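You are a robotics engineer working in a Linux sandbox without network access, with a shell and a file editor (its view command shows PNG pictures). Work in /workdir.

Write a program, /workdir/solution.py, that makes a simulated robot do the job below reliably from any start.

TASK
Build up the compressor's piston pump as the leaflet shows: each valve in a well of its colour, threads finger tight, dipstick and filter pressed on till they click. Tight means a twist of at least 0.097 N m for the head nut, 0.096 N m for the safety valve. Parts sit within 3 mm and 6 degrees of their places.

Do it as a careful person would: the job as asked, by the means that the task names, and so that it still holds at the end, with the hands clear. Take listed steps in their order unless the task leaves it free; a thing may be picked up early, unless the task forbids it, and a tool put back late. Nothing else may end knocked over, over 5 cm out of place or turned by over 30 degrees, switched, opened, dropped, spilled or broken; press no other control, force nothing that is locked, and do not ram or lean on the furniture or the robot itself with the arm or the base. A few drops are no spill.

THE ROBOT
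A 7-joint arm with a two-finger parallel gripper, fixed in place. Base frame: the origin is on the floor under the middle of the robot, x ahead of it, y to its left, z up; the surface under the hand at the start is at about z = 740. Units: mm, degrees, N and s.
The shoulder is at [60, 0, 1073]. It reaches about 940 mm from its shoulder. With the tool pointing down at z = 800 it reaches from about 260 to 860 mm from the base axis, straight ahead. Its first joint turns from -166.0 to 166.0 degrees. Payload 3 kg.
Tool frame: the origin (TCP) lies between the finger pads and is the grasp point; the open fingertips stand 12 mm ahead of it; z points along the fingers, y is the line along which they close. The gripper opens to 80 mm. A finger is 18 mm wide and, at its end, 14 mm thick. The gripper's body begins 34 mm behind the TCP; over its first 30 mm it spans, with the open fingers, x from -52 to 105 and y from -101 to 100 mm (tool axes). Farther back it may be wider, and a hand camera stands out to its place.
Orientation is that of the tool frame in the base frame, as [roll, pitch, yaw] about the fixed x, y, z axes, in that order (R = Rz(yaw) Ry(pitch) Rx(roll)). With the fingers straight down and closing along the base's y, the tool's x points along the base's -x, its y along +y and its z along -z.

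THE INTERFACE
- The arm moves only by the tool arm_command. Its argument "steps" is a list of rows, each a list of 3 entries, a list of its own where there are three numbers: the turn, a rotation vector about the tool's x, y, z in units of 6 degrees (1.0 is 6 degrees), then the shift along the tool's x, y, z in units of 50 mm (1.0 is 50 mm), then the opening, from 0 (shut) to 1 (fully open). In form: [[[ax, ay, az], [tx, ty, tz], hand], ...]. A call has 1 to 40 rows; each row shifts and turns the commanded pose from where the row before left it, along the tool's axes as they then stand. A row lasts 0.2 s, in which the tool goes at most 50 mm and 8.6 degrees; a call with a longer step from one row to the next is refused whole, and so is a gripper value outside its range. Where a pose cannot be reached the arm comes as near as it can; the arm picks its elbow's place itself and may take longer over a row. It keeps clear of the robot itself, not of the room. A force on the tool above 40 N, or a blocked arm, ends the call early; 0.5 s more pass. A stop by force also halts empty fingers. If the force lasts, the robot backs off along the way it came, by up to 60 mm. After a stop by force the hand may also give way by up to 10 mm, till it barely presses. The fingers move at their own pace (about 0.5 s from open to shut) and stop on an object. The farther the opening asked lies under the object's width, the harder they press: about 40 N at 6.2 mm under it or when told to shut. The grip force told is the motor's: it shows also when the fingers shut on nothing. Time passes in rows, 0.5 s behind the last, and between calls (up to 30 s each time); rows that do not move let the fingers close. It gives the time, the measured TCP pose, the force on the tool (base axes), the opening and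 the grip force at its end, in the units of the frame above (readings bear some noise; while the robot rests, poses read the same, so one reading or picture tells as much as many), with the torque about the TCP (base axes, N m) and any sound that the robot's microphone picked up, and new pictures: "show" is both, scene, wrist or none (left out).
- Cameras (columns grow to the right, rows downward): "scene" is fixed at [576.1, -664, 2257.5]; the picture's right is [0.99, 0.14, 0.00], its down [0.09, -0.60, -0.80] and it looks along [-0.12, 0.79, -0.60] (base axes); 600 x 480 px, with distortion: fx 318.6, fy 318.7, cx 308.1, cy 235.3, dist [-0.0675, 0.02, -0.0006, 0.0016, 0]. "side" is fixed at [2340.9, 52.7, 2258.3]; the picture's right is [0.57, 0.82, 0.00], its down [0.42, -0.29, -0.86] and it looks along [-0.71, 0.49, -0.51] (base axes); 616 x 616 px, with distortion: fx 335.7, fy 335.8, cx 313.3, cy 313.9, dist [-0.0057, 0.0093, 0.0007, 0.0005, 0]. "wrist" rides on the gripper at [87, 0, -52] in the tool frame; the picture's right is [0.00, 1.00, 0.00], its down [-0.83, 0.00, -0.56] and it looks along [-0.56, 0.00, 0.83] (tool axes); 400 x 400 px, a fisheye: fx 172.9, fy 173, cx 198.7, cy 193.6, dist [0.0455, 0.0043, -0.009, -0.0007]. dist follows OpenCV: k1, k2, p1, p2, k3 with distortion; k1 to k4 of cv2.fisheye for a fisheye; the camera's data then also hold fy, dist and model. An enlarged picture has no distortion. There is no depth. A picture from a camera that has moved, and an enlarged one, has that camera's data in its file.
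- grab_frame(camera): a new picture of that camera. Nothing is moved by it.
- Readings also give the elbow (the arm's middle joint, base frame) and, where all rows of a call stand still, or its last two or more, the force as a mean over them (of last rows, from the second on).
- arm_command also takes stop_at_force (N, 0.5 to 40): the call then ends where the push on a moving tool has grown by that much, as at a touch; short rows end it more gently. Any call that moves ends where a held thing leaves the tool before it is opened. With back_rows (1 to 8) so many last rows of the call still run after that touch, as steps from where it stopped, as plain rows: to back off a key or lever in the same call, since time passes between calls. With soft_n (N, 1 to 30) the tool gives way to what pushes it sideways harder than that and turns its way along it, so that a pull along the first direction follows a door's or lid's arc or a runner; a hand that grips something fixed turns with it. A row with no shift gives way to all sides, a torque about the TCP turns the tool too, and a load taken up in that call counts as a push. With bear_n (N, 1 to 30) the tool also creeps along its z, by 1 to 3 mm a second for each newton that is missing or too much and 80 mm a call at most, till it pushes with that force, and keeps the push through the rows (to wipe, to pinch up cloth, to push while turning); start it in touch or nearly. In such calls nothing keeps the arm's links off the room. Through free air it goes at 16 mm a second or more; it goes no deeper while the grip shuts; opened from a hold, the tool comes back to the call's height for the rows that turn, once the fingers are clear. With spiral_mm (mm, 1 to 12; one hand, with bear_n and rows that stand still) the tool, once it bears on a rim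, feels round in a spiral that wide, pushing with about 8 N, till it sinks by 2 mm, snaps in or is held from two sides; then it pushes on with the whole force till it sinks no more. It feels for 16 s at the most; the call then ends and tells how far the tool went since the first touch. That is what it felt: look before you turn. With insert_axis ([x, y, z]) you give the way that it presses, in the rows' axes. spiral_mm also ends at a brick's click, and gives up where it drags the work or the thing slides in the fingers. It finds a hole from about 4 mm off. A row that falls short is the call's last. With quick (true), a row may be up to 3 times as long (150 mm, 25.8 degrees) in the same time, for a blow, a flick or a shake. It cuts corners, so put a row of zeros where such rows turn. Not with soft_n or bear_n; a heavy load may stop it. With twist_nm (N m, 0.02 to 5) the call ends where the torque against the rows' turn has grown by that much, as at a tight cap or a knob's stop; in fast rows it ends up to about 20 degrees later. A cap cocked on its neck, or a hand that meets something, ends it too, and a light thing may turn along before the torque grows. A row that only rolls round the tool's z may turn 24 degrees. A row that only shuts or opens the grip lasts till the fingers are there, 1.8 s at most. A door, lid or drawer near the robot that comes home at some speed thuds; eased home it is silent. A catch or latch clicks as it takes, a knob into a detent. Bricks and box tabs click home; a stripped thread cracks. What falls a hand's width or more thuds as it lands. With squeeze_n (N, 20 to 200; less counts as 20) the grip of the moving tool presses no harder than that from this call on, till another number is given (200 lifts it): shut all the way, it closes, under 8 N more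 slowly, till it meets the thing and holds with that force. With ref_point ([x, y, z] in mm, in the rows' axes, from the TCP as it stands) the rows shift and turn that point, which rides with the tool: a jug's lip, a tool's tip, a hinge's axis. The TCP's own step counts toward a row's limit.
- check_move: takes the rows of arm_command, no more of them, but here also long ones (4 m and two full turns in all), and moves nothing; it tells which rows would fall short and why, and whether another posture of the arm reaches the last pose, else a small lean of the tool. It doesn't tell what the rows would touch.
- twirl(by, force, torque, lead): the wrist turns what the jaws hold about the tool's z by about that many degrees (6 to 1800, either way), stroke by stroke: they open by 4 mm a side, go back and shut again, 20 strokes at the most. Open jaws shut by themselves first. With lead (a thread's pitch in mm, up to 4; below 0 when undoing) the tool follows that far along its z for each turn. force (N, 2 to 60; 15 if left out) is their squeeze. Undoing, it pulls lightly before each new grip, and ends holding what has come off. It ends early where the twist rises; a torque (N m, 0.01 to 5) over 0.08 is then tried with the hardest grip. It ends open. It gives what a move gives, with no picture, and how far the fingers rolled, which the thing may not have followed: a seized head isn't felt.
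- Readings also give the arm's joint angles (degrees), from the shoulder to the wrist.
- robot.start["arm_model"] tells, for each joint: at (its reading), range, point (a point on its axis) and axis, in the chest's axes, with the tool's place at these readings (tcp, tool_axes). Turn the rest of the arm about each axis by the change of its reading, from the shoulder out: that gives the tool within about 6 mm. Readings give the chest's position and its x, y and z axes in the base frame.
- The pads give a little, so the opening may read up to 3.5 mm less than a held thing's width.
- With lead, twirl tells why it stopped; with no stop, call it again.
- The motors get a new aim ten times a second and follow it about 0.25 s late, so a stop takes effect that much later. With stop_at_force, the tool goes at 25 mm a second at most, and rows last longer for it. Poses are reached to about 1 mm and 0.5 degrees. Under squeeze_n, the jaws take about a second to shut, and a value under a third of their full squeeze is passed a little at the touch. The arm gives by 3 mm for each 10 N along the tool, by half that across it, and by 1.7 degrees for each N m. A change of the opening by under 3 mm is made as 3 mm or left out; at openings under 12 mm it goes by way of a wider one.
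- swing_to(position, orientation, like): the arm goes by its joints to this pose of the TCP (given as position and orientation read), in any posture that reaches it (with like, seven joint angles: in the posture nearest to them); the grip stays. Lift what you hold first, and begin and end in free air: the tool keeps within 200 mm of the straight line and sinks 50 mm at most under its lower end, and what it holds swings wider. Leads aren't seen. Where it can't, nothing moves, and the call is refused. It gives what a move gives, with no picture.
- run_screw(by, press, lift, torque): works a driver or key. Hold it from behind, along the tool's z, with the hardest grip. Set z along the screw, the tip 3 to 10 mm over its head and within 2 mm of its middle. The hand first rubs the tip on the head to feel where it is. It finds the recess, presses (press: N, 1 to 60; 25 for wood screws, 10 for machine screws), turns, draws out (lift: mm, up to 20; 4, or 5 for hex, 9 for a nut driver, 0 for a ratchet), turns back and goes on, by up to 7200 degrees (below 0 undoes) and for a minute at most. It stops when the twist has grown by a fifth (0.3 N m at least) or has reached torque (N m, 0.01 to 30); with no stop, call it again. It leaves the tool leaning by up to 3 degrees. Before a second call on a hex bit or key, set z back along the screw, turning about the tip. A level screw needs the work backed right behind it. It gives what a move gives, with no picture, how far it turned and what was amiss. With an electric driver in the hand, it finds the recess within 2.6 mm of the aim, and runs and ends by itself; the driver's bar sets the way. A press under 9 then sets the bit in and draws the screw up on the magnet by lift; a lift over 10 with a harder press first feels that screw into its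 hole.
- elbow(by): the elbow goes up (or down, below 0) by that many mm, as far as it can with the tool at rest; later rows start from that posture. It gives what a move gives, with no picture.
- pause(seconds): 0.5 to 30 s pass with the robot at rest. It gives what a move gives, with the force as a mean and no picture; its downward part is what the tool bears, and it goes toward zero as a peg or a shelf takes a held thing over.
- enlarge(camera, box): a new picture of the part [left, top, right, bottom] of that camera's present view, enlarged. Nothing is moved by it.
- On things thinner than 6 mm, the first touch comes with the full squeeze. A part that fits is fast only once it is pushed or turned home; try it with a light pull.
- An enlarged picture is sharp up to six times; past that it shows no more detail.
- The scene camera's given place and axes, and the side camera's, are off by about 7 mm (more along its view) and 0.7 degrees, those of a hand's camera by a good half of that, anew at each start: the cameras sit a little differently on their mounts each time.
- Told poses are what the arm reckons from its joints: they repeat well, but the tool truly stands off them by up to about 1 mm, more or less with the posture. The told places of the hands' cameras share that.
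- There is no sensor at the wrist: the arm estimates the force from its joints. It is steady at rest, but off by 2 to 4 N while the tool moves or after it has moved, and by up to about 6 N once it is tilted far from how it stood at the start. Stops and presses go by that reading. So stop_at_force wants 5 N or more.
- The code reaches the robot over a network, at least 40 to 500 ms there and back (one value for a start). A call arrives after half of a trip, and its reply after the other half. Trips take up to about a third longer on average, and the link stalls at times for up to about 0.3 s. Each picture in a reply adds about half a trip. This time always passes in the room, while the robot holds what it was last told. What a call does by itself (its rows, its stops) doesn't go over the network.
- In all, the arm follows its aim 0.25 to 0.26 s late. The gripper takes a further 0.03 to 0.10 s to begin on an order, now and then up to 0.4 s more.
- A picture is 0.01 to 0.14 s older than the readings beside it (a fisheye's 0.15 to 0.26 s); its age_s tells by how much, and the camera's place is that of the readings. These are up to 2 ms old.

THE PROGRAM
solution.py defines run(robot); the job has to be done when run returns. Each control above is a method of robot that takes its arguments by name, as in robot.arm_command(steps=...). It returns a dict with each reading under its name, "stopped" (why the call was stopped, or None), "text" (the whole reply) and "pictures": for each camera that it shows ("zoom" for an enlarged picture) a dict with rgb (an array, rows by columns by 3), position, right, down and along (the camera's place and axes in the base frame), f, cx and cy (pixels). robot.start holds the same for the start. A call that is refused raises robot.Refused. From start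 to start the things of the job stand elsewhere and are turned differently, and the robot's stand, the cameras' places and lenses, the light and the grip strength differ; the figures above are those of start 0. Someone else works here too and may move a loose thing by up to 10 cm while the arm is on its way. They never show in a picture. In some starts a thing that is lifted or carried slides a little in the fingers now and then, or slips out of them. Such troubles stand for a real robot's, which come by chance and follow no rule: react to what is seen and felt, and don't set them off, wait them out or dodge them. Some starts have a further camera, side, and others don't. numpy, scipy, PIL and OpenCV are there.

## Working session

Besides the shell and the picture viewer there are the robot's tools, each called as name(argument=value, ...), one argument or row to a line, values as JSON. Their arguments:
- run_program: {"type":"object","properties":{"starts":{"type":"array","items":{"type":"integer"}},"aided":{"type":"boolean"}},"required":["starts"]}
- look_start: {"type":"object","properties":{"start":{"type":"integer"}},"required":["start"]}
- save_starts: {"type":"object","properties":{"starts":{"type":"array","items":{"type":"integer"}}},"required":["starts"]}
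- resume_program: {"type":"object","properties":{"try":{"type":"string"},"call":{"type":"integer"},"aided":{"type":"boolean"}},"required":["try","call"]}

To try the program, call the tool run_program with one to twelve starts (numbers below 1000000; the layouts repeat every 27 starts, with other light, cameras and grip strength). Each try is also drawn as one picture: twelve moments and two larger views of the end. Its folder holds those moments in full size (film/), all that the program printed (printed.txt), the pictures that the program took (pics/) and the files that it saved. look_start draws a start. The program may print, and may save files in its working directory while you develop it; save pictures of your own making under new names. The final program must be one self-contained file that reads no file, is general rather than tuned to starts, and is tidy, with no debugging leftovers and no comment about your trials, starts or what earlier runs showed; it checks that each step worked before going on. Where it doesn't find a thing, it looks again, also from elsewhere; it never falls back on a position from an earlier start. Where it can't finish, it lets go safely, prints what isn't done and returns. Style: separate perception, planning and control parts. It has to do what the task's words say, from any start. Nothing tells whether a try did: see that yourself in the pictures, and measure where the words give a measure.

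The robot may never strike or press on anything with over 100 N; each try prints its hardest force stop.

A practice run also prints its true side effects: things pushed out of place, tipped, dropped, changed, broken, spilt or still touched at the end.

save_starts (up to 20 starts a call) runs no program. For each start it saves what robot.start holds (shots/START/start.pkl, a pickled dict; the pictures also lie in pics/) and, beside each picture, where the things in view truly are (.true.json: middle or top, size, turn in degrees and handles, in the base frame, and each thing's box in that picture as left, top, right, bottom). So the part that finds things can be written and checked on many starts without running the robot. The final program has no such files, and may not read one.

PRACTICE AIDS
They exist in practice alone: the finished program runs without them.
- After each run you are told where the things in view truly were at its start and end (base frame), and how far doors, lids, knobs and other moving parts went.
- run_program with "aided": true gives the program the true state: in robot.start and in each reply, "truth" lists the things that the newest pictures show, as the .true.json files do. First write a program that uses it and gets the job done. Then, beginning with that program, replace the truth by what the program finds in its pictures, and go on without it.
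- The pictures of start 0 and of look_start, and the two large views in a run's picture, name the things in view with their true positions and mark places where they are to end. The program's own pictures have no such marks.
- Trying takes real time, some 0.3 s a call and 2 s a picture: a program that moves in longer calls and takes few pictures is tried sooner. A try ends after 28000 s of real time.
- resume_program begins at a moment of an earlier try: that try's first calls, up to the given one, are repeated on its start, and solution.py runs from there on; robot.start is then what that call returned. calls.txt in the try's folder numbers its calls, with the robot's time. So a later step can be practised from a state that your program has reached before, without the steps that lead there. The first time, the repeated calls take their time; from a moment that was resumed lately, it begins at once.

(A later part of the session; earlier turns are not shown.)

```bash
cd /workdir && ls && wc -l src/*.py && ls dev && cat dev/build.sh && cat dev/plan.py
```

```text
dev
pics
runs
shots
solution.py
src
src_old1
src_old2
src_old3
src_old4
src_old5
src_old6
src_old7
start0
view
   101 src/a_geometry.py
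   181 src/b_shapes.py
   111 src/c_models.py
   127 src/c_q_kinds.py
   211 src/d_perception.py
   113 src/d_spot.py
   176 src/d_z_scene.py
   579 src/e_planning.py
   196 src/f_control.py
   213 src/g_scout.py
   219 src/h_hand.py
   190 src/i_job.py
  2417 total
bad
base0.py
bench.py
bench1.txt
blk.py
build.sh
cal2.pkl
col.py
d2.py
d3.py
d4.py
det.py
det2.pkl
det2.py
dg.sh
drops.py
e1.py
e2.py
e3.py
e4.py
e5.py
fast.py
fit0.py
ins.py
insp.py
lay.pkl
lf.py
lg.py
lib.py
m1.npy
m1.py
m2.py
m3.py
m4.py
mkdet.py
mklay.py
mkscenes.py
mkstate.py
mo.py
mo1.pkl
mont.py
mos.py
mv.py
n1.py
n2.py
n3.py
n4.py
n5.py
n6.py
n7.py
n8.py
nd.py
nu.py
plan.py
plan2.py
prof.py
rich.py
rp.py
s1.py
s2.py
s3.py
sc.py
scenes.pkl
scenes2.pkl
sheet.py
slips.py
state.py
stops.py
sub.py
t1.py
t2.py
t3.py
t4.py
t5.py
t6.py
t7.py
t8.py
t9.py
table.py
tools.py
tr.py
upto.py
v.py
va.py
vb.py
vf.py
w.py
w2.py
w3.py
w4.py
w5.py
why.py
wire.py
wrapper.py
x0.py
x1.py
x10.py
x11.py
x12.py
x13.py
x14.py
x2.py
x3.py
x4.py
x5.py
x6.py
x7.py
x8.py
x9.py
xbase.py
xd.py
xf.py
xr.py
xv.py
#!/bin/bash
# build.sh [extra files]: dev build of solution.py
cd /workdir; cat src/*.py "$@" dev/wrapper.py > solution.py; python -c "import ast;ast.parse(open('/workdir/solution.py').read())"
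from lib import *
import time
SC=pickle.load(open('/workdir/dev/scenes2.pkl','rb')); KN={k.name:k for k in BENCH_KINDS}
def scene_of(s):
    d=SC[s]; sc=Scene(); sc.pump=Body(PUMP,Pose(*d['pump'])); sc.fixtures.append(sc.pump); sc.level=sc.pump.pose.p[2]-DECK_HEIGHT
    for n,p,R in d['things']:
        if n in KN: sc.add(Thing(KN[n].shape,Pose(p,R),KN[n]))
        elif n=='block2': sc.fixtures.append(Body(BLOCK,Pose(p,R)))
        else:
            v=[q for m,q,_ in d['things'] if m=='safety valve'][0]; po=min(alike(Pose(p,R),180),key=lambda a:apart(a@(0,-30,0),v)); sc.fixtures.append(Body(BLOCK,po@Pose(-30*Y)))
    sc.bench=np.unpackbits(d['bench']).reshape(1000,1000)
    return sc,Planner(Kinematics(d['start']),sc)
def lean_(g): return round(float(Pose(axes=g.pose.R@fingers_down(0).T).tilt))
def move(pl,part,plan,step,seat):
    part.pose=plan.source; hold=plan.grasp.hold(part); t=pl.placing(part,hold,plan.grasp.opening,step,seat)
    if t is None: return 'NOPLACE'
    w=pl.carrying(plan.grasp.at(part).shifted(12*Z),t@hold.inverse(),part,hold,plan.grasp.width)
    part.pose=t; part.pose=t.shifted((pl.scene.level-part.bottom)*Z); return f't{t.tilt:.0f}'+('' if w else 'NOWAY')
def dry(s):
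    sc,pl=scene_of(s); J=Job.__new__(Job); J.scene=sc; J.planner=pl; out=[]; t0=time.time(); tc=0
    for part,step in pl.awkward(leaflet_steps()):
        plan=pl.moving(part,step); out.append(f"[{step.kind.name.split()[-1]} r{radius_of(part.pose.p):.0f} "+(f"{lean_(plan.grasp)} c{plan.grasp.cost:.0f} {move(pl,part,plan,step,J.seat_of(step))}]" if plan else "no]"))
    for step in leaflet_steps():
        seat=J.seat_of(step); txt=''; part=None
        for _ in range(5):
            if not sc.of_kind(step.kind): txt+='missing'; break
            part,plan=J.choose(sc.of_kind(step.kind),step,seat)
            if plan is None:
                way=pl.dragging(part)
                if way is None: txt+=f'FAIL(r{radius_of(part.pose.p):.0f} {(sc.pump.pose.inverse()@part.pose.p)[:2].round()})'; break
                txt+=f'DRAG(r{radius_of(part.pose.p):.0f})'; part.pose=part.pose.shifted(.7*way[1]); continue
            if plan.target:
                txt+=str(lean_(plan.grasp) or ''); part.pose=plan.source; hold=plan.grasp.hold(part); t1=time.time()
                if not pl.carrying(plan.grasp.at(part).shifted(12*Z),plan.target.shifted((step.entry+10)*Z)@hold.inverse(),part,hold,plan.grasp.width): txt+='NOWAY'
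                tc+=time.time()-t1; break
            txt+=f'mv{lean_(plan.grasp)}(r{radius_of(part.pose.p):.0f})'+move(pl,part,plan,step,seat)
        if part: part.pose=seat; sc.loose.remove(part); sc.fitted.append(part)
        if txt: out.append(step.kind.name.split()[-1]+':'+txt)
    return f"{s} {time.time()-t0:.0f}s ({tc:.0f}) "+' '.join(out)
if __name__=='__main__':
    from multiprocessing import Pool
    for r in Pool(2).imap(dry,[int(a) for a in sys.argv[1:]] or sorted(SC)): print(r,flush=True)
```

```bash
cd /workdir && cat src/e_planning.py
```

```text
# ======================================================================================
# Planning
# ======================================================================================

ALOFT = 1035.0  # the tool travels at this height, over everything on the bench,
ALOFT_RADIUS = 700.0  # and no farther than this from the shoulder
SCREW_LIFT = 2.2  # a screwed part is turned this much higher up than it is taken
SEATED = 2.0  # a part that is no farther over its seat than this sits in it
EASY_TWIST = 45.0  # the middle of the wrist's range, as a twist against the arm's bearing


def radius_of(point):
    return np.hypot(*(point - SHOULDER)[:2])


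def polar_pose(angle, radius, height, twist=0.0, lean=0.0):
    """A tool pose as seen from the shoulder. A lean above zero points the fingers outward."""
    position = SHOULDER * (1, 1, 0) + radius * heading(angle) + height * Z
    return Pose(position, turn(angle * Z) @ turn(-lean * Y) @ fingers_down(twist))


def twist_of(tool):
    """How far the hand is turned about its fingers, against the arm's bearing."""
    upright = turn(swing(tool.R[:, 2], -Z)) @ tool.R
    return wrap(bearing(-upright[:, 0]) - bearing(tool.p - SHOULDER) - EASY_TWIST) + EASY_TWIST


def poses_between(start, goal, spacing=15.0, degrees=8.0):
    """Poses on the straight way to a goal, with the hand turning the way that the wrist can."""
    ends = np.array([np.r_[tool.p, swing(-Z, tool.R[:, 2]), bearing(tool.p - SHOULDER) + twist_of(tool)]
                     for tool in (start, goal)])
    change = ends[1] - ends[0]
    count = max(np.hypot(*change[:2]) / spacing, np.linalg.norm(change[3:]) / degrees)
    return [Pose(row[:3], turn(row[3:6]) @ fingers_down(row[6]))
            for row in np.linspace(*ends, int(count) + 2)]


class Kinematics:
    """The arm's chain of joints, and its postures with the elbow up."""

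    MARGIN = 6.0
    LEAST_BEND = 32.0  # an elbow that is straighter than this follows badly

    def __init__(self, start):
        model = start["arm_model"]
        chest = Pose(start["chest position"], np.array(start["chest axes"]).T)
        self.zero, self.range = np.array(model["at"]), np.array(model["range"], float)
        self.range += (self.MARGIN, -self.MARGIN)
        self.range[3, 0] = self.LEAST_BEND
        self.points, self.axes = chest @ model["point"], np.array(model["axis"]) @ chest.R.T
        self.tool = chest @ Pose(model["tcp"], np.array(model["tool_axes"]).T)

    def chain(self, angles):
        """The joints' points and axes, and the tool's pose, at these angles."""
        moved, points, axes = Pose(), [], []
        for point, axis, change in zip(self.points, self.axes, np.radians(angles - self.zero)):
            points.append(moved @ point)
            axes.append(moved.R @ axis)
            rotation = cv2.Rodrigues(axis * change)[0]
            moved = moved @ Pose(point - rotation @ point, rotation)
        return np.array(points), np.array(axes), moved @ self.tool

    def posture(self, tool):
        """The joint angles for a tool pose, or None where it is out of easy reach."""
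        angles = np.array([bearing(tool.p - SHOULDER), 20, 0, 100, 0, 60, -twist_of(tool)])
        free = [0, 1, 3, 4, 5, 6]
        for _ in range(25):
            points, axes, reached = self.chain(angles)
            miss = np.r_[(tool.p - reached.p) / 300, cv2.Rodrigues(tool.R @ reached.R.T)[0][:, 0]]
            if np.abs(miss).max() < 1e-3:
                within = (angles >= self.range[:, 0]) & (angles <= self.range[:, 1])
                return angles if within.all() else None
            slopes = np.c_[np.cross(axes, reached.p - points) / 300, axes][free]
            step = np.degrees(np.linalg.solve(slopes @ slopes.T + 1e-4 * np.eye(6), slopes @ miss))
            angles[free] += step / max(1.0, np.abs(step).max() / 20)
        return None

    def wrist_skin(self, angles):
        """Points all over the wrist and the forearm."""
        points, axes, _ = self.chain(angles)
        along = axes[4] * np.sign(axes[4] @ (points[3] - points[5]))
        return Pose(points[5], np.c_[along, np.cross(axes[5], along), axes[5]]) @ WRIST_SKIN

    def ascent(self, tool):
        """The way from a pose up to where the arm may swing, and the posture there, or None."""
        straight = (tool.shifted(max(0.0, z - tool.p[2]) * Z) for z in (970, 930, 890))
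        clear = next((pose for pose in straight if self.posture(pose) is not None), None)
        inward = -heading(bearing(tool.p - SHOULDER))
        for shift in (0, 40, -40, 80, -80, -120, 130, -170) if clear else ():
            shift += max(0.0, radius_of(tool.p) - ALOFT_RADIUS)
            above = tool.shifted(shift * inward + max(0.0, ALOFT - tool.p[2]) * Z)
            angles = self.posture(above)
            if angles is not None:
                return clear, above, angles
        return None


@dataclass(eq=False)
class Grasp:
    """The tool's pose in a part's frame, the part's width there, and what speaks against it."""
    pose: Pose
    width: float
    cost: float
    floor: float  # the fingertips stay this far over the part's lowest point
    roll: float  # the hand comes in tipped sideways by this much
    skew: float  # the part turns by this much as the jaws shut on it,
    rake: float  # and one finger draws it this far to the middle

    @property
    def opening(self):
        return self.width + 11 + 2 * abs(self.rake)

    def settled(self, part):
        """The pose that a part takes as the jaws shut."""
        return part.pose @ Pose.level((0, 0, 0), self.skew) @ Pose(self.rake * Y)

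    def at(self, part):
        """The tool's pose on a part."""
        tool, reach = self.settled(part) @ self.pose @ Pose(axes=turn(self.roll * X)), self.opening / 2 + 14
        tips = tool @ dots((-9, 9), (-reach, reach), FINGERTIP)
        return tool.shifted(max(0.0, part.bottom + self.floor - tips[:, 2].min()) * Z)

    def hold(self, part):
        """The part's pose in the tool's frame once the jaws have shut."""
        lift = (self.settled(part) @ self.pose).inverse() @ self.at(part).p
        return (self.pose @ Pose(lift * (1, 0, 1))).inverse()


def grasps(height, width, leans=(0,), shifts=(0,), rolls=(0,), skews=(0,), rakes=(0,), floors=(1.5,),
           azimuths=(0,), cost=0):
    """All grasps with these leans, shifts, rolls, skews and rakes, each either way."""
    signed = [sorted({sign * value for value in values for sign in (1, -1)})
              for values in (leans, shifts, rolls, skews, rakes)]
    found = []
    for lean, shift, roll, skew, rake, floor, azimuth in itertools.product(*signed, floors, azimuths):
        pose = Pose((shift, 0, height), fingers_down(azimuth) @ turn(lean * Y))
        oddness = (8 * abs(shift) / width + abs(roll) / 8 + abs(skew) / 8 + 2 * abs(rake) ** 0.5
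                   + 2 * floors.index(floor))
        found.append(Grasp(pose, width, cost + oddness, floor, roll, skew, rake))
    return found


def slab_grasps(height, *args, **options):
    return grasps(height, 56, *args, azimuths=(0, 180), **options)


def by_its_ends(length, tilt=90):
    """The grasps of a part that lies at this tilt in which the jaws shut along its axis."""
    return [Grasp(Pose(length / 2 * Z, fingers_down(0) @ turn(side * Y) @ turn(spin * Z) @ turn(lean * Y)),
                  length, cost=0, floor=1.5, roll=0, skew=0, rake=0)
            for side, spin, lean in itertools.product((tilt, -tilt), (90, -90), range(-30, 31, 15))]


def side_on(choices):
    """The grasps in which the hand camera does not look along the part's axis."""
    return [grasp for grasp in choices if abs(unit(grasp.pose @ CAMERA[0].pose.p - grasp.pose.p)[2]) < 0.88]


@dataclass(eq=False)
class Step:
    """One part and how it is fitted. Heights count from its seat."""
    kind: Kind
    seat: tuple  # in the pump's frame
    entry: float  # the height at which the part may first touch
    rest: float  # the height to which it is lowered
    fitting: list  # the grasps with which it can be fitted
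    spare: list  # the grasps with which it can be moved to a better place, or set upright
    squeeze: float = 40.0
    gap: float = 5.0  # how far each finger opens when it lets go
    sinks: float = 2.0  # if it catches no higher than this over its rest, it slides home when let go
    finish: str = "lay"  # or "press" or "screw"
    turns: int = 0  # the length of its thread
    twist: float = 0.0  # what counts as tight, in N m

    @property
    def spin(self):
        """How far the part may be turned in its seat before it looks the same again."""
        return {360: 1, 60: 30, ROUND: 0}[self.kind.period]

    def height_in(self, seat, pose):
        """How high a part with this pose is over its seat, or infinity if it is aside or askew."""
        off = seat.inverse() @ pose
        is_turned = self.kind.period == 360 and abs(off.yaw) > 4
        return np.inf if np.hypot(*off.p[:2]) > 2.2 or off.tilt > 4.5 or is_turned else abs(off.p[2])


def leaflet_steps():
    """The leaflet's steps in their order."""
    slight, steep, any_lean = range(0, 50, 5), range(36, 145, 9), range(0, 181, 6)
    gasket = [*slab_grasps(7, (0, 10, 20, 30), (0, 10, 20), (0, 4), floors=(-6,)),
              *slab_grasps(0, (33,), (0, 8), (0, 5, 10, 15), floors=(0,), cost=4),
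              *slab_grasps(0, (0, 20), (0, 8), floors=(0,), cost=16)]
    astray = gasket + slab_grasps(7, slight, (0, 25, 50), floors=(-6, 0), cost=16)
    dipstick = [*grasps(20, 14, steep), *grasps(2, 20, steep, floors=(2, 7.5), cost=2),
                *grasps(-23, 3.7, steep, floors=(3,), cost=5)]
    valve = [*grasps(8, 19, any_lean, (0, 3), floors=(1.5, 7.5)),
             *grasps(8, 19, any_lean, (0, 3), rakes=(14, 24)), *by_its_ends(15, 101)]
    nut = [*grasps(6, 13, any_lean, (0, 3), skews=(0, 15, 30)),
           *grasps(6, 13, range(0, 25, 3), (0, 3), skews=(0, 15, 30), rakes=(15, 27)), *by_its_ends(10)]
    by_its_bosses = grasps(37.5, 63, range(60, 121, 6), (2.5,), azimuths=(90, 270), cost=3)
    head = [*slab_grasps(25, range(0, 181, 8), (0, 15, 30), (0, 5, 10)),
            *[grasp for grasp in by_its_bosses if grasp.pose.p[0] > 0]]
    return [
        Step(COPPER_KIND, (0, 0, 0), STUD_TOP, 8, gasket, astray, squeeze=20),
        Step(DIPSTICK_KIND, OIL_HOLE, 36, 1.5, side_on(grasps(22, 14, (50, 57, 64, 85, 90, 95))),
             side_on(dipstick), squeeze=200, finish="press"),
        Step(PLATE_KIND, (0, 0, 1.5), STUD_TOP - 1.5, 0, slab_grasps(14, (0, 12)),
             slab_grasps(8, any_lean, (0, 20, 38, 52), (0, 4), rakes=(0, 6), floors=(1.5, 4))),
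        *[Step(VALVE_KINDS["blue" if y > 0 else "red"], (x, y, 5.5), 6, 0, grasps(19.5, 17), valve,
               gap=2, sinks=6.5)
          for x, y in WELLS],
        Step(MINT_KIND, (0, 0, 11.5), STUD_TOP - 11.5, 8, gasket, astray, squeeze=20),
        Step(HEAD_KIND, (0, 0, 13), STUD_TOP - 13, 0, slab_grasps(25) + slab_grasps(27, (12,)),
             head, squeeze=200),
        *[Step(NUT_KIND, (x, y, 39), STUD_TOP - 39, 8.2, grasps(13.5, 13), nut, gap=2.75,
               finish="screw", turns=6, twist=0.097)
          for x, y in STUDS],
        Step(SAFETY_KIND, (BOSS, 0, 44), 8.2, 3.6,
             [*grasps(24, 17, range(0, 36, 7), rolls=(0, 7), skews=(0, 15), floors=(12,)),
              *grasps(21, 17, range(45, 91, 9), skews=(30,), cost=2)],
             grasps(17, 17, steep, skews=(30,)) + grasps(31, 13, any_lean, skews=(0, 30), cost=3),
             gap=3, finish="screw", turns=3, twist=0.096),
        Step(BASE_KIND, (SPIGOT, 0, 55), 12.2, 1.5, grasps(23.5, 19), grasps(6, 49, any_lean),
             squeeze=200, finish="press"),
        Step(ELEMENT_KIND, (SPIGOT, 0, 60.3), 12.7, 0, grasps(22, 36),
             grasps(13, 36, any_lean, floors=(1.5, 8)) + by_its_ends(22), squeeze=20),
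        Step(COVER_KIND, (SPIGOT, 0, 60.3), 22, 1.5, grasps(20, 50),
             grasps(15, 50, any_lean, floors=(1.5, 8)), squeeze=200, finish="press")]


@dataclass
class Plan:
    """A part is taken as if it had the pose source, for its seat at the pose target or to be put down."""
    grasp: Grasp
    source: Pose
    target: Pose = None


@dataclass
class Nudge:
    """The shut fingers go from the pose tool by a shift, beside a part or bearing on it."""
    tool: Pose
    shift: np.ndarray
    bears: bool


def slide(part, point, shift):
    """The stages by which a part slides and turns on the level as one of its points is moved."""
    inertia, stages = np.sum(np.ptp(part.corners(), axis=0)[:2] ** 2) / 12, [part]
    for share in (0, 0.25, 0.5, 0.75):
        pivot = point + share * shift
        lever = (pivot - stages[-1].middle) * (1, 1, 0)
        yaw = np.degrees(np.cross(lever, shift / 4)[2] / (inertia + lever @ lever))
        stages.append(Body(part.shape, Pose.level(pivot + shift / 4, yaw) @ stages[-1].pose.shifted(-pivot)))
    return stages[1:]


def alike(pose, period):
    """The poses in which a thing with this period is the same as in this one."""
    return [pose @ Pose.level((0, 0, 0), yaw) for yaw in np.arange(0, 360, period or 15)]


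def best_of(rated):
    """Of pairs of a rating (or None) and a choice, the one that is rated best, or two Nones."""
    return max((pair for pair in rated if pair[0] is not None), key=lambda pair: pair[0],
               default=(None, None))


def release(kind, hold, opening):
    """How best to let go of a part so held, on the bench: a cost, the hand's lean and the part's drop.

    A part that has fallen over is turned as far upright as the hand can lean, and tips the rest.
    """
    leans = np.arange(-90, 91, 1.5)
    ups = (fingers_down(0) @ turn(np.outer(leans, Y)))[:, 2]
    skin = hand_skin(opening)[::3]
    lowest = (skin @ ups.T - np.where(skin[:, 2:] > -7, 0.5, 5)).min(0)
    drops = np.maximum((hold @ kind.shape.skin(3) @ ups.T).min(0) - lowest, 0)
    tilts = np.degrees(np.arccos(np.clip(ups @ hold.R[:, 2], -1, 1)))
    rests = np.array([look.resting.tilt for look in kind.looks])
    goal = rests.max() if kind.lies else 0
    results = goal if kind.lies else rests[np.abs(tilts[:, None] + 15 - rests).argmin(1)]
    costs = np.abs(results - goal) / 3 + np.abs(tilts - results) / 6 + drops / 2 + np.abs(leans) / 20
    best = np.argmin(costs)
    return costs[best], leans[best], drops[best]


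def rests_so(kind, pose, level):
    """Whether a part that is let go in this pose will stay as it is."""
    return (Body(kind.shape, pose).bottom < level + 7
            and any(abs(look.resting.tilt - pose.tilt) < 4 for look in kind.looks))


class Planner:
    """Chooses poses of the hand that are in reach and clear of everything in the scene."""

    AMPLE = 12.0  # more room round the hand than this is no better
    BEST = 6 * AMPLE ** 0.5
    HEADROOM = 18.0  # what is carried keeps this far over other things

    def __init__(self, kinematics, scene):
        self.kinematics, self.scene = kinematics, scene
        self.letdowns = []  # the poses that the hand has gone for in vain in the present step
< truncated lines 306-335 >
... the part in the turns that suit it."""
        pose, period = part.pose, part.kind.period
        if period == ROUND:
            is_lying = abs(pose.R[2, 2]) < 0.94
            side = np.cross(Z, pose.R[:, 2]) if is_lying else self.scene.pump.pose.R[:, 1]
            pose, period = pose @ Pose.level((0, 0, 0), bearing(side @ pose.R) - 90), 180 * is_lying
        guises = [Body(part.shape, guise) for guise in alike(pose, period)]
        verticals, found = np.array([guise.pose.R[2] for guise in guises]), []
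        for grasp in choices:
            ups = verticals @ turn(grasp.skew * Z) @ grasp.pose.R @ turn(grasp.roll * X)
            slant = 0.06 if grasp.floor == 0 else 0.15 if grasp.skew else 0.4
            suits = (ups[:, 2] < -0.4) & (np.abs(ups[:, 1]) < slant)
            if suits.any():
                lean = np.degrees(np.arccos(min(1.0, -ups[suits, 2].mean())))
                roll = np.degrees(np.arcsin(np.abs(ups[suits, 1]).mean()))
                found.append((grasp.cost + lean / 4 + roll / 2, grasp, list(itertools.compress(guises, suits))))
        return found

    def taking(self, part, grasp, guises):
        """The rating of the best of these turns of a part for a grasp, and that one."""
        def rate(guise):
            tool = grasp.at(guise)
            if part.room(tool @ hand_skin(grasp.opening), 2) < 0.5:
                return None
            return self.rate_for_work(tool, grasp.opening, part)
        return best_of((rate(guise), guise) for guise in guises)

    def stroke(self, step, seat):
        """Where the hand begins its strokes on a screwed part, and how far it can roll in each."""
        grasp = step.fitting[0]
        tools = [seat @ Pose(grasp.pose.p + SCREW_LIFT * Z, fingers_down(-angle))
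                 for angle in range(0, 360, 10)]
        ratings = np.array([self.rate(tool, grasp.width + 2 * step.gap, least=0.2) or 0 for tool in tools])
        return best_of((rating + span / 30 if rating > 0 else None, (tool, span))
                       for first, tool in enumerate(tools) for span in (60, 120, 180, 240)
                       for rating in [np.roll(ratings, -first)[:span // 10 + 1].min()])[1]

    def seating(self, step, seat, part, width, hold):
        """The rating of the best of the poses that a part so held may have in its seat, and that one."""
        poses = alike(seat, 360 if step.kind.period == 360 else 6 if step.gap < 3 else 15)
        if step.finish == "screw" and hold.R[2, 2] < -0.999:
            stroke = self.stroke(step, seat)
            poses = [Pose(seat.p, turn((stroke[0] @ hold).yaw * Z))] if stroke else poses
        tool = Pose(step.rest * Z) @ hold.inverse()
        return best_of((self.rate_for_work(pose @ tool, width + 2 * step.gap, part, 0.2), pose) for pose in poses)

    def fitting(self, part, step, seat):
        """The best plan to take a part from where it is straight to its seat, or None."""
        best, plan = -np.inf, None
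        for cost, grasp, guises in sorted(self.ways(part, step.fitting), key=lambda way: way[0]):
            taken, guise = self.taking(part, grasp, guises) if best < self.BEST - cost else (None, None)
            if taken is not None and best < taken - cost:
                seated, target = self.seating(step, seat, part, grasp.width, grasp.hold(guise))
                if seated is not None and best < min(taken, seated + 6) - cost:
                    best, plan = min(taken, seated + 6) - cost, Plan(grasp, guise.pose, target)
        return plan

    def moving(self, part, step):
        """The best plan to take a part so that it can be put down in a better way, or None."""
        ways = [(cost + release(part.kind, grasp.hold(guises[0]), grasp.opening)[0], grasp, guises)
                for cost, grasp, guises in self.ways(part, step.spare)]
        best, plan = -np.inf, None
        for cost, grasp, guises in sorted(ways, key=lambda way: way[0]):
            taken, guise = self.taking(part, grasp, guises) if best < self.BEST - cost else (None, None)
            if taken is not None and best < taken - cost:
                best, plan = taken - cost, Plan(grasp, guise.pose)
        return plan

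    def placing(self, part, hold, opening, step, seat):
        """A pose on bare bench for a part so held, if possible one from which it can be fitted."""
        _, lean, drop = release(part.kind, hold, opening)
        spots = np.array([polar_pose(angle, radius, self.scene.level).p
                          for angle in range(-60, 121, 3) for radius in range(470, 701, 25)])
        room = Relief(self.scene, part).room(spots) - 0.6 * part.shape.radius
        merits = (np.minimum(room, 60) + np.minimum(self.scene.pump.distance(spots + 60 * Z), 130) / 3
                  - apart(spots, part.middle) / 20 - 1000 * (room < 10))
        fallback = None
        for _ in range(16):
            spot = spots[np.argmax(merits)]
            merits[apart(spots, spot) < 45] -= 300
            rated = []
            for azimuth, lift in itertools.product(range(0, 360, 30), (0, 15) if drop > 10 else (0,)):
                body = Body(part.shape, Pose(axes=fingers_down(azimuth) @ turn(lean * Y)) @ hold)
                body.pose = body.pose.shifted(spot + (drop + lift) * Z - (*body.middle[:2], body.bottom))
                if self.scene.room(body.pose @ body.shape.skin(8), 10, part) >= 10:
                    rating = self.rate(body.pose @ hold.inverse(), opening, part, 6)
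                    rated += [(rating - lift / 5, body)] if rating else []
            for _, body in sorted(rated, key=lambda pair: -pair[0])[:2]:
                fallback = fallback or body.pose
                if not rests_so(part.kind, body.pose, self.scene.level) or self.fitting(
                        Thing(part.shape, body.pose, part.kind), step, seat):
                    return body.pose
        return fallback

    def escapes(self, part):
        """Points of a part, each with a shift that would take the part to a better place; the best first.

        Parts that are much smaller may be shoved aside.
        """
        scene, skin, found = copy.copy(self.scene), part.shape.skin(8), []
        scene.loose = [other for other in scene.loose if other.shape.radius > part.shape.radius / 4]
        relief, least = Relief(scene, part), min(scene.room(part.pose @ skin, 1, part), 0) - 2
        sizes = part.shape.high - part.shape.low
        along = part.pose.R[:, np.argmax(sizes)] * sizes.max() * (1, 1, 0)
        shares = (0, 0.35, -0.35) if np.linalg.norm(along) > 40 else (0,)
        for share, angle, length in itertools.product(shares, range(0, 360, 20), (20, 40, 75, 130)):
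            point, shift = part.middle + share * along, length * heading(scene.pump.pose.yaw + angle)
            *passed, end = slide(part, point, shift)
            points = end.pose @ skin
            rooms = [scene.room(body.pose @ skin, 30, part) for body in (*passed, end)]
            if min(rooms) > least and relief.room(end.middle[None])[0] > 0:
                far = max(0, apart(points, SHOULDER).min() - 620) + max(0, 450 - radius_of(end.middle))
                merit = rooms[-1] / 2 + scene.room(points + 90 * Z, 110, part) / 2 - far / 3 - 10 * abs(share)
                found.append((merit, point, shift))
        return sorted(found, key=lambda escape: -escape[0])

    def nudging(self, part):
        """The best way for the shut fingers to move a part that they cannot take, or None.

        They push it from the side where they can, or else bear on its top and draw it along.
        """
        best, nudge, skin, top = -np.inf, None, hand_skin(2)[::3], part.corners()[:, 2].max()
        turns = [(abs(lean) / 5 + abs(roll) / 3, fingers_down(azimuth) @ turn(lean * Y) @ turn(roll * X))
                 for azimuth in self.scene.pump.pose.yaw + np.arange(0, 360, 30)
                 for lean, roll in [*itertools.product((0, -8, -15, -23, -30, -37, -45, 20), [0]),
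                                    *itertools.product((0, -12, -24), (20, -20))]]
        styles = [(cost + more, axes, floor, aside)
                  for more, floor, aside in ((0, 1.5, 0), (3, 8.5, 0), (6, 1.5, 7), (15, None, 0))
                  if top > part.bottom + 3 + (floor or -3) for cost, axes in turns]
        for merit, point, shift in self.escapes(part)[:60]:
            for cost, axes, floor, aside in sorted(styles, key=lambda style: style[0]):
                cost += abs(wrap(bearing(axes[:, 1]) - bearing(shift), 90)) / 8 * bool(floor)
                if best >= merit - cost + self.BEST:
                    continue
                tool = Pose(point + aside * unit(axes[:, 0]), axes) @ Pose(-FINGERTIP * Z)
                tool = tool.shifted((part.bottom + (floor or 0) - (tool @ skin)[:, 2].min()) * Z)
                while part.room(tool @ skin, 4) < (4 if floor else 0.5):
                    tool = tool.shifted(-4 * unit(shift) if floor else 2 * Z)
                rating = self.rate_for_work(tool, 2, part)
                if rating is not None and best < merit - cost + rating and all(
                        self.rate(tool.shifted(share * shift), 2, part) for share in (1, 0.6, 0.3)):
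                    best, nudge = merit - cost + rating, Nudge(tool, shift, bears=not floor)
        return nudge

    def awkward(self, steps):
        """The parts, each with its step, that could not go straight to their seats in their turn."""
        scene = copy.copy(self.scene)
        scene.loose, scene.fitted = list(scene.loose), list(scene.fitted)
        ahead, found = Planner(self.kinematics, scene), []
        for step in steps:
            seat = scene.pump.pose @ Pose(step.seat)
            parts = scene.of_kind(step.kind)
            part = next((part for part in parts if ahead.fitting(part, step, seat)), None)
            if parts and part is None:
                part = parts[0]
                found.append((part, step))
            scene.loose = [other for other in scene.loose if other is not part]
            scene.fitted.append(Thing(step.kind.shape, seat, step.kind))
        return found

    def carrying(self, start, goal, part, hold, width):
        """A way for the hand and what it holds, or None.

        It keeps low up to some point, and from there on high enough for the rest. Of such ways it
        is the one on which a part that slips out would come to the least harm.
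        """
        skin = np.vstack([hand_skin(width), hold @ part.shape.skin(4)])
        outline = hold @ part.shape.skin(np.inf)
        tight, wide = Relief(self.scene, part), Relief(self.scene, part, 10)

        def harm(way):
            points = np.array([tool @ outline for tool in way])
            risks = np.clip(1 - tight.room(points.reshape(-1, 3)) / 70, 0, 1).reshape(len(way), -1).mean(1)
            middles = points.mean(1)
            lengths = np.linalg.norm(np.diff(middles, axis=0), axis=1)
            return lengths @ ((middles[:, 2] - self.scene.level) * (1 + 4 * risks))[1:]

        def climb(tool, height):
            heights = np.linspace(tool.p[2], height, 2 + int(abs(height - tool.p[2]) / 20))
            return [Pose((*tool.p[:2], z), tool.R) for z in heights[1:-1]]

        def by_way_of(stop, heights_of):
            low, high = poses_between(start, stop), poses_between(stop, goal)
            heights = heights_of(low + high)
            if None in heights:
                return None
            heights = minimum_filter1d(maximum_filter1d(heights, 7), 5)
            rest = np.maximum.accumulate(heights[len(low):][::-1])[::-1]
            low = [Pose((*tool.p[:2], z), tool.R) for tool, z in zip(low, heights)]
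            high = [Pose((*tool.p[:2], z), tool.R) for tool, z in zip(high, rest)]
            return [start, *climb(start, heights[0]), *low, *climb(low[-1], rest[0]), *high]

        def roughly(route):
            return [tool.p[2] + wide.depth(tool @ outline) + self.HEADROOM for tool in route]

        def exactly(route):
            return [self.lowest(tool, skin, wide if k else tight) for k, tool in enumerate(route)]

        spots = goal.p + dots(range(-315, 316, 45), range(-315, 316, 45), 0)
        spots = spots[tight.room(spots + goal.R @ outline.mean(0)) > 35]
        stops = [Pose(spot, goal.R) for spot in (goal.p, start.p, *spots)]
        stops.sort(key=lambda stop: harm(by_way_of(stop, roughly)))
        ways = filter(None, (by_way_of(stop, exactly) for stop in stops[:8] + [goal]))
        return min(ways, key=harm, default=None)

    def lowest(self, tool, skin, relief):
        """The least height at which the tool and the wrist are clear and in reach here, or None."""
        tool = tool.shifted((relief.depth(tool @ skin) + self.HEADROOM) * Z)
        for _ in range(6):
            angles = self.kinematics.posture(tool)
            lift = 25 if angles is None else relief.depth(self.kinematics.wrist_skin(angles)) + self.HEADROOM
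            if lift < 1:
                return tool.p[2]
            tool = tool.shifted(lift * Z)
        return None

    def viewpoint(self, target, mount, twist=0.0):
        """A pose, high up, from which the hand camera looks down on a point of the bench."""
        rated = []
        for azimuth in bearing(target - SHOULDER) + np.arange(-90, 181, 45):
            for lean in (34, 24, 12, 0, -12):
                axes = fingers_down(azimuth) @ turn(lean * Y)
                along, offset = axes @ mount.R[:, 2], axes @ mount.p
                distance = max(390, (ALOFT + offset[2] - target[2]) / -along[2])
                tool = Pose(target - distance * along - offset, axes)
                if radius_of(tool.p) <= ALOFT_RADIUS:
                    rated.append((lean - abs(wrap(twist_of(tool) - twist)) / 12, tool))
        rated.sort(key=lambda pair: -pair[0])
        return next((tool for _, tool in rated if self.rate(tool, FULL_OPENING, least=10)), None)

    def closeups(self, thing):
        """Up to two poses from which the hand camera sees a thing well, each from another side."""
        points = thing.middle + (thing.corners() - thing.middle) * (1, 1, 0) + 4 * Z
        rated = []
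        angle, radius = bearing(thing.middle - SHOULDER), radius_of(thing.middle)
        for twist, height, lean in itertools.product(range(0, 360, 30), (80, 130, 190), (0, 22, -15)):
            tool = polar_pose(angle, radius, thing.middle[2], twist, lean) @ Pose(-height * Z)
            rating = self.rate(tool, FULL_OPENING, least=10)
            if rating:
                hidden = self.scene.covers(points, tool @ CAMERA[0].pose.p, thing)
                rated.append((rating - 30 * hidden.mean() - height / 30 - abs(lean) / 3, tool))
        first = best_of(rated)[1]
        second = best_of((rating + min(tool.angle_to(first), 90) / 5, tool)
                         for rating, tool in rated if tool.angle_to(first) > 45)[1]
        return [tool for tool in (first, second) if tool]
```

```bash
cd /workdir && sed -n 300,340p src/e_planning.py; cat src/i_job.py
```

```text
    BEST = 6 * AMPLE ** 0.5
    HEADROOM = 18.0  # what is carried keeps this far over other things

    def __init__(self, kinematics, scene):
        self.kinematics, self.scene = kinematics, scene
        self.letdowns = []  # the poses that the hand has gone for in vain in the present step

    def rate(self, tool, opening, part=None, least=1.2):
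        """How good a pose of the hand is, or None where it will not do."""
        skin = hand_skin(opening)
        points = tool @ skin
        if np.min(points[:, 2] - np.where(skin[:, 2] > -7, -1, 2.5)) < self.scene.level:
            return None
        room = self.scene.room(points, self.AMPLE, part)
        angles = self.kinematics.posture(tool) if room >= least else None
        if angles is None or self.kinematics.ascent(tool) is None:
            return None
        points = self.kinematics.wrist_skin(angles)
        wrist_room = min(self.scene.room(points, 2 * self.AMPLE, part),
                         points[:, 2].min() - self.scene.level)
        if wrist_room < 3:
            return None
        return 6 * np.sqrt(np.clip(room, 0.01, wrist_room / 2)) - (abs(twist_of(tool) - EASY_TWIST) / 90) ** 3

    def rate_for_work(self, tool, opening, part, least=1.2):
        """Rates a pose in which the camera has to see the fingers, and by how the hand has fared there."""
        rating = self.rate(tool, opening, part, least)
        doubt = sum(3 + 6 * (tool.angle_to(other) < 20) for other in self.letdowns
                    if np.linalg.norm(other.p - tool.p) < 15)
        camera = CAMERA[0].pose.p
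        if rating is None or doubt > 9 or self.scene.covers(tool @ (0.13 * camera[None]), tool @ camera, part)[0]:
            return None
        return rating - doubt

    def ways(self, part, choices):
        """The grasps that come from above, each with its cost and the part in the turns that suit it."""
        pose, period = part.pose, part.kind.period
        if period == ROUND:
            is_lying = abs(pose.R[2, 2]) < 0.94
            side = np.cross(Z, pose.R[:, 2]) if is_lying else self.scene.pump.pose.R[:, 1]
            pose, period = pose @ Pose.level((0, 0, 0), bearing(side @ pose.R) - 90), 180 * is_lying


# ======================================================================================
# The job
# ======================================================================================

class Job:
    """Goes through the leaflet's steps, and checks each before the next."""

    ROUNDS = 30

    def __init__(self, robot):
        self.scene, self.arm = Scene(), Arm(robot)
        self.eye, self.planner = Eye(robot, self.arm), Planner(self.arm.kinematics, self.scene)
        self.scout = Scout(self.arm, self.eye, self.scene, self.planner)
        self.hand = Hand(self.arm, self.eye, self.scene, self.planner)
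        self.steps = leaflet_steps()
        self.part = None  # the part that is being worked on
        self.missed = None  # the kinds that have to be searched for, and where to begin

    def run(self):
        self.scout.find_pump()
        self.scout.search(BENCH_KINDS)
        for part, step in self.planner.awkward(self.steps):
            self.persist(step, functools.partial(self.clear_out, part, part.middle))
        valve_steps = [step for step in self.steps if step.kind.shape is VALVE]
        while self.steps:
            for step in valve_steps if self.steps[0].kind is MINT_KIND else ():
                self.review(step)
            self.persist(self.steps[0], self.fit)
            self.steps.pop(0)

    def review(self, step):
        """Checks a part once more before it is covered, and fits it anew if it has left its seat."""
        part = min(self.scene.fitted, key=lambda part: np.linalg.norm(part.pose.p - self.seat_of(step).p))
        self.scene.fitted.remove(part)
        self.scene.loose.append(part)
        self.steps.insert(0, step)
        self.persist(step, self.fit)
        self.steps.pop(0)

    def persist(self, step, action):
        """Repeats an action for a step till it says that it is done, and mends what goes wrong."""
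        self.planner.letdowns.clear()
        for _ in range(self.ROUNDS):
            self.hand.goal = None
            try:
                if self.hand.part:
                    self.put_down(step)
                elif self.missed:
                    self.scout.search(*self.missed, self.levels(step))
                    self.missed = None
                elif action(step):
                    return
            except Trouble as trouble:
                print(f"The {step.kind.name}: {trouble}.")
                if self.hand.goal and type(trouble) is not Lost:
                    self.planner.letdowns.append(self.hand.goal)
                if isinstance(trouble, Missing):
                    self.scout.misses.append(self.part)
                if isinstance(trouble, Lost) and self.part in self.scene.loose:
                    self.lose()
        raise Unfinished(f"the {step.kind.name} could not be fitted")

    def lose(self):
        """Gives up the present part's place, and has it searched for where it was last."""
        arm, hand = self.arm, self.hand
        self.scene.forget(self.part)
        self.missed = ([self.part.kind], arm.pose.p if hand.part else self.part.middle)
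        if arm.opening_aim == 0:
            hand.open(max(hand.grasp.width, arm.opening) + 6)

    def seat_of(self, step):
        return self.scene.pump.pose @ Pose(step.seat)

    def levels(self, step):
        """The heights on the pump at which a step's part may come to lie."""
        tops = [part.pose.p[2] + 2 * part.shape.solids[0].half[2]
                for part in self.scene.fitted if part.kind.period == 360]
        deck = self.scene.pump.pose.p[2]
        levels = [self.seat_of(step).p[2] + step.kind.shape.low[2] + 3, max([deck, *tops]),
                  deck + STUD_TOP, deck + SHELF, deck + OIL_HOLE[2]]
        return [level for k, level in enumerate(levels) if all(abs(level - other) > 8 for other in levels[:k])]

    def clear_out(self, part, place, step):
        """Moves a part from its place to a better one while the pump is still low, if that can be done."""
        plan = part in self.scene.loose and apart(part.middle, place) < 10 and self.planner.moving(part, step)
        if plan:
            self.part = part
            self.hand.take(part, plan, step.squeeze)
        return not plan

    def put_down(self, step):
        hand, part = self.hand, self.hand.part
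        target = self.planner.placing(part, hand.held, hand.grasp.opening, step, self.seat_of(step))
        if target is None:
            raise Unfinished(f"there is no place to put the {part.kind.name} down")
        hand.set_down(target)
        if rests_so(part.kind, target, self.scene.level):
            part.pose = target.shifted((self.scene.level - part.bottom) * Z)
        else:
            self.lose()

    def fit(self, step):
        """Takes a step's part a stage further. Returns whether it then sits as it should."""
        hand, seat = self.hand, self.seat_of(step)
        if not self.scene.of_kind(step.kind):
            self.scene.strayed.add(step.kind)
            self.scout.search([step.kind])
        parts = sorted(self.scene.of_kind(step.kind), key=lambda part: abs(radius_of(part.pose.p) - 550))
        if not parts:
            raise Unfinished(f"no {step.kind.name} was found")
        self.part = min(parts, key=lambda part: step.height_in(seat, part.pose))
        height = step.height_in(seat, self.part.pose)
        if step.finish == "screw" and height < step.rest + 2:
            self.screw(step, seat, min(height, step.rest))
        elif step.finish != "lay" or height > SEATED:
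            self.part, plan = self.choose(parts, step, seat)
            if plan is None:
                self.draw_clear()
                return False
            hand.take(self.part, plan, step.squeeze)
            if plan.target is None:
                return False
            self.seat(step, plan.target)
        if not self.scout.inspect(self.part, step, seat) and step.finish == "lay":
            raise Lost("it cannot be made out in its place")
        if step.height_in(seat, self.part.pose) > SEATED:
            raise Trouble("it does not sit in its place")
        self.scene.loose.remove(self.part)
        self.scene.fitted.append(self.part)
        return True

    def choose(self, parts, step, seat):
        """One of these parts and a plan for it, if possible one that takes it straight to its seat."""
        for planning in (functools.partial(self.planner.fitting, seat=seat), self.planner.moving):
            for part in parts:
                plan = planning(part, step)
                if plan:
                    return part, plan
        return parts[0], None

    def draw_clear(self):
        nudge = self.planner.nudging(self.part)
        if nudge is None:
            self.planner.letdowns.clear()
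            self.scene.replace(UNSEEN)
            raise Missing("the hand cannot get at it")
        self.hand.nudge(nudge)
        self.planner.letdowns.append(nudge.tool)
        self.part.pose = self.part.pose.shifted(0.7 * nudge.shift)
        self.lose()

    def seat(self, step, target):
        """Brings the held part into its seat, finishes it as its step says, and lets go."""
        self.hand.insert(step, target)
        self.part.pose = target
        if step.finish == "screw":
            self.screw(step, target, step.rest)
            return
        if step.finish == "press":
            self.hand.press(target)
        self.hand.let_go(step.gap)

    def screw(self, step, target, height):
        self.part.pose = target
        try:
            self.hand.screw(step, target, height)
        except Trouble as trouble:
            self.hand.open(step.fitting[0].width + 2 * step.gap)
            is_there = self.scout.look_round_seat(self.part, step)
            raise (Trouble if is_there else Lost)(str(trouble)) from None

    def stand_down(self):
        """Puts down what the hand may hold, and leaves it high over the bench."""
        for action in (lambda: self.hand.part and self.put_down(self.steps[0]), self.arm.rise):
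            try:
                action()
            except (Trouble, Unfinished) as trouble:
                print(f"While standing down: {trouble}.")


def run(robot):
    job = Job(robot)
    try:
        job.run()
    except (Trouble, Unfinished) as trouble:
        print(f"Stopped: {trouble}.")
        print("Not done:", ", ".join(step.kind.name for step in job.steps))
    job.stand_down()
```

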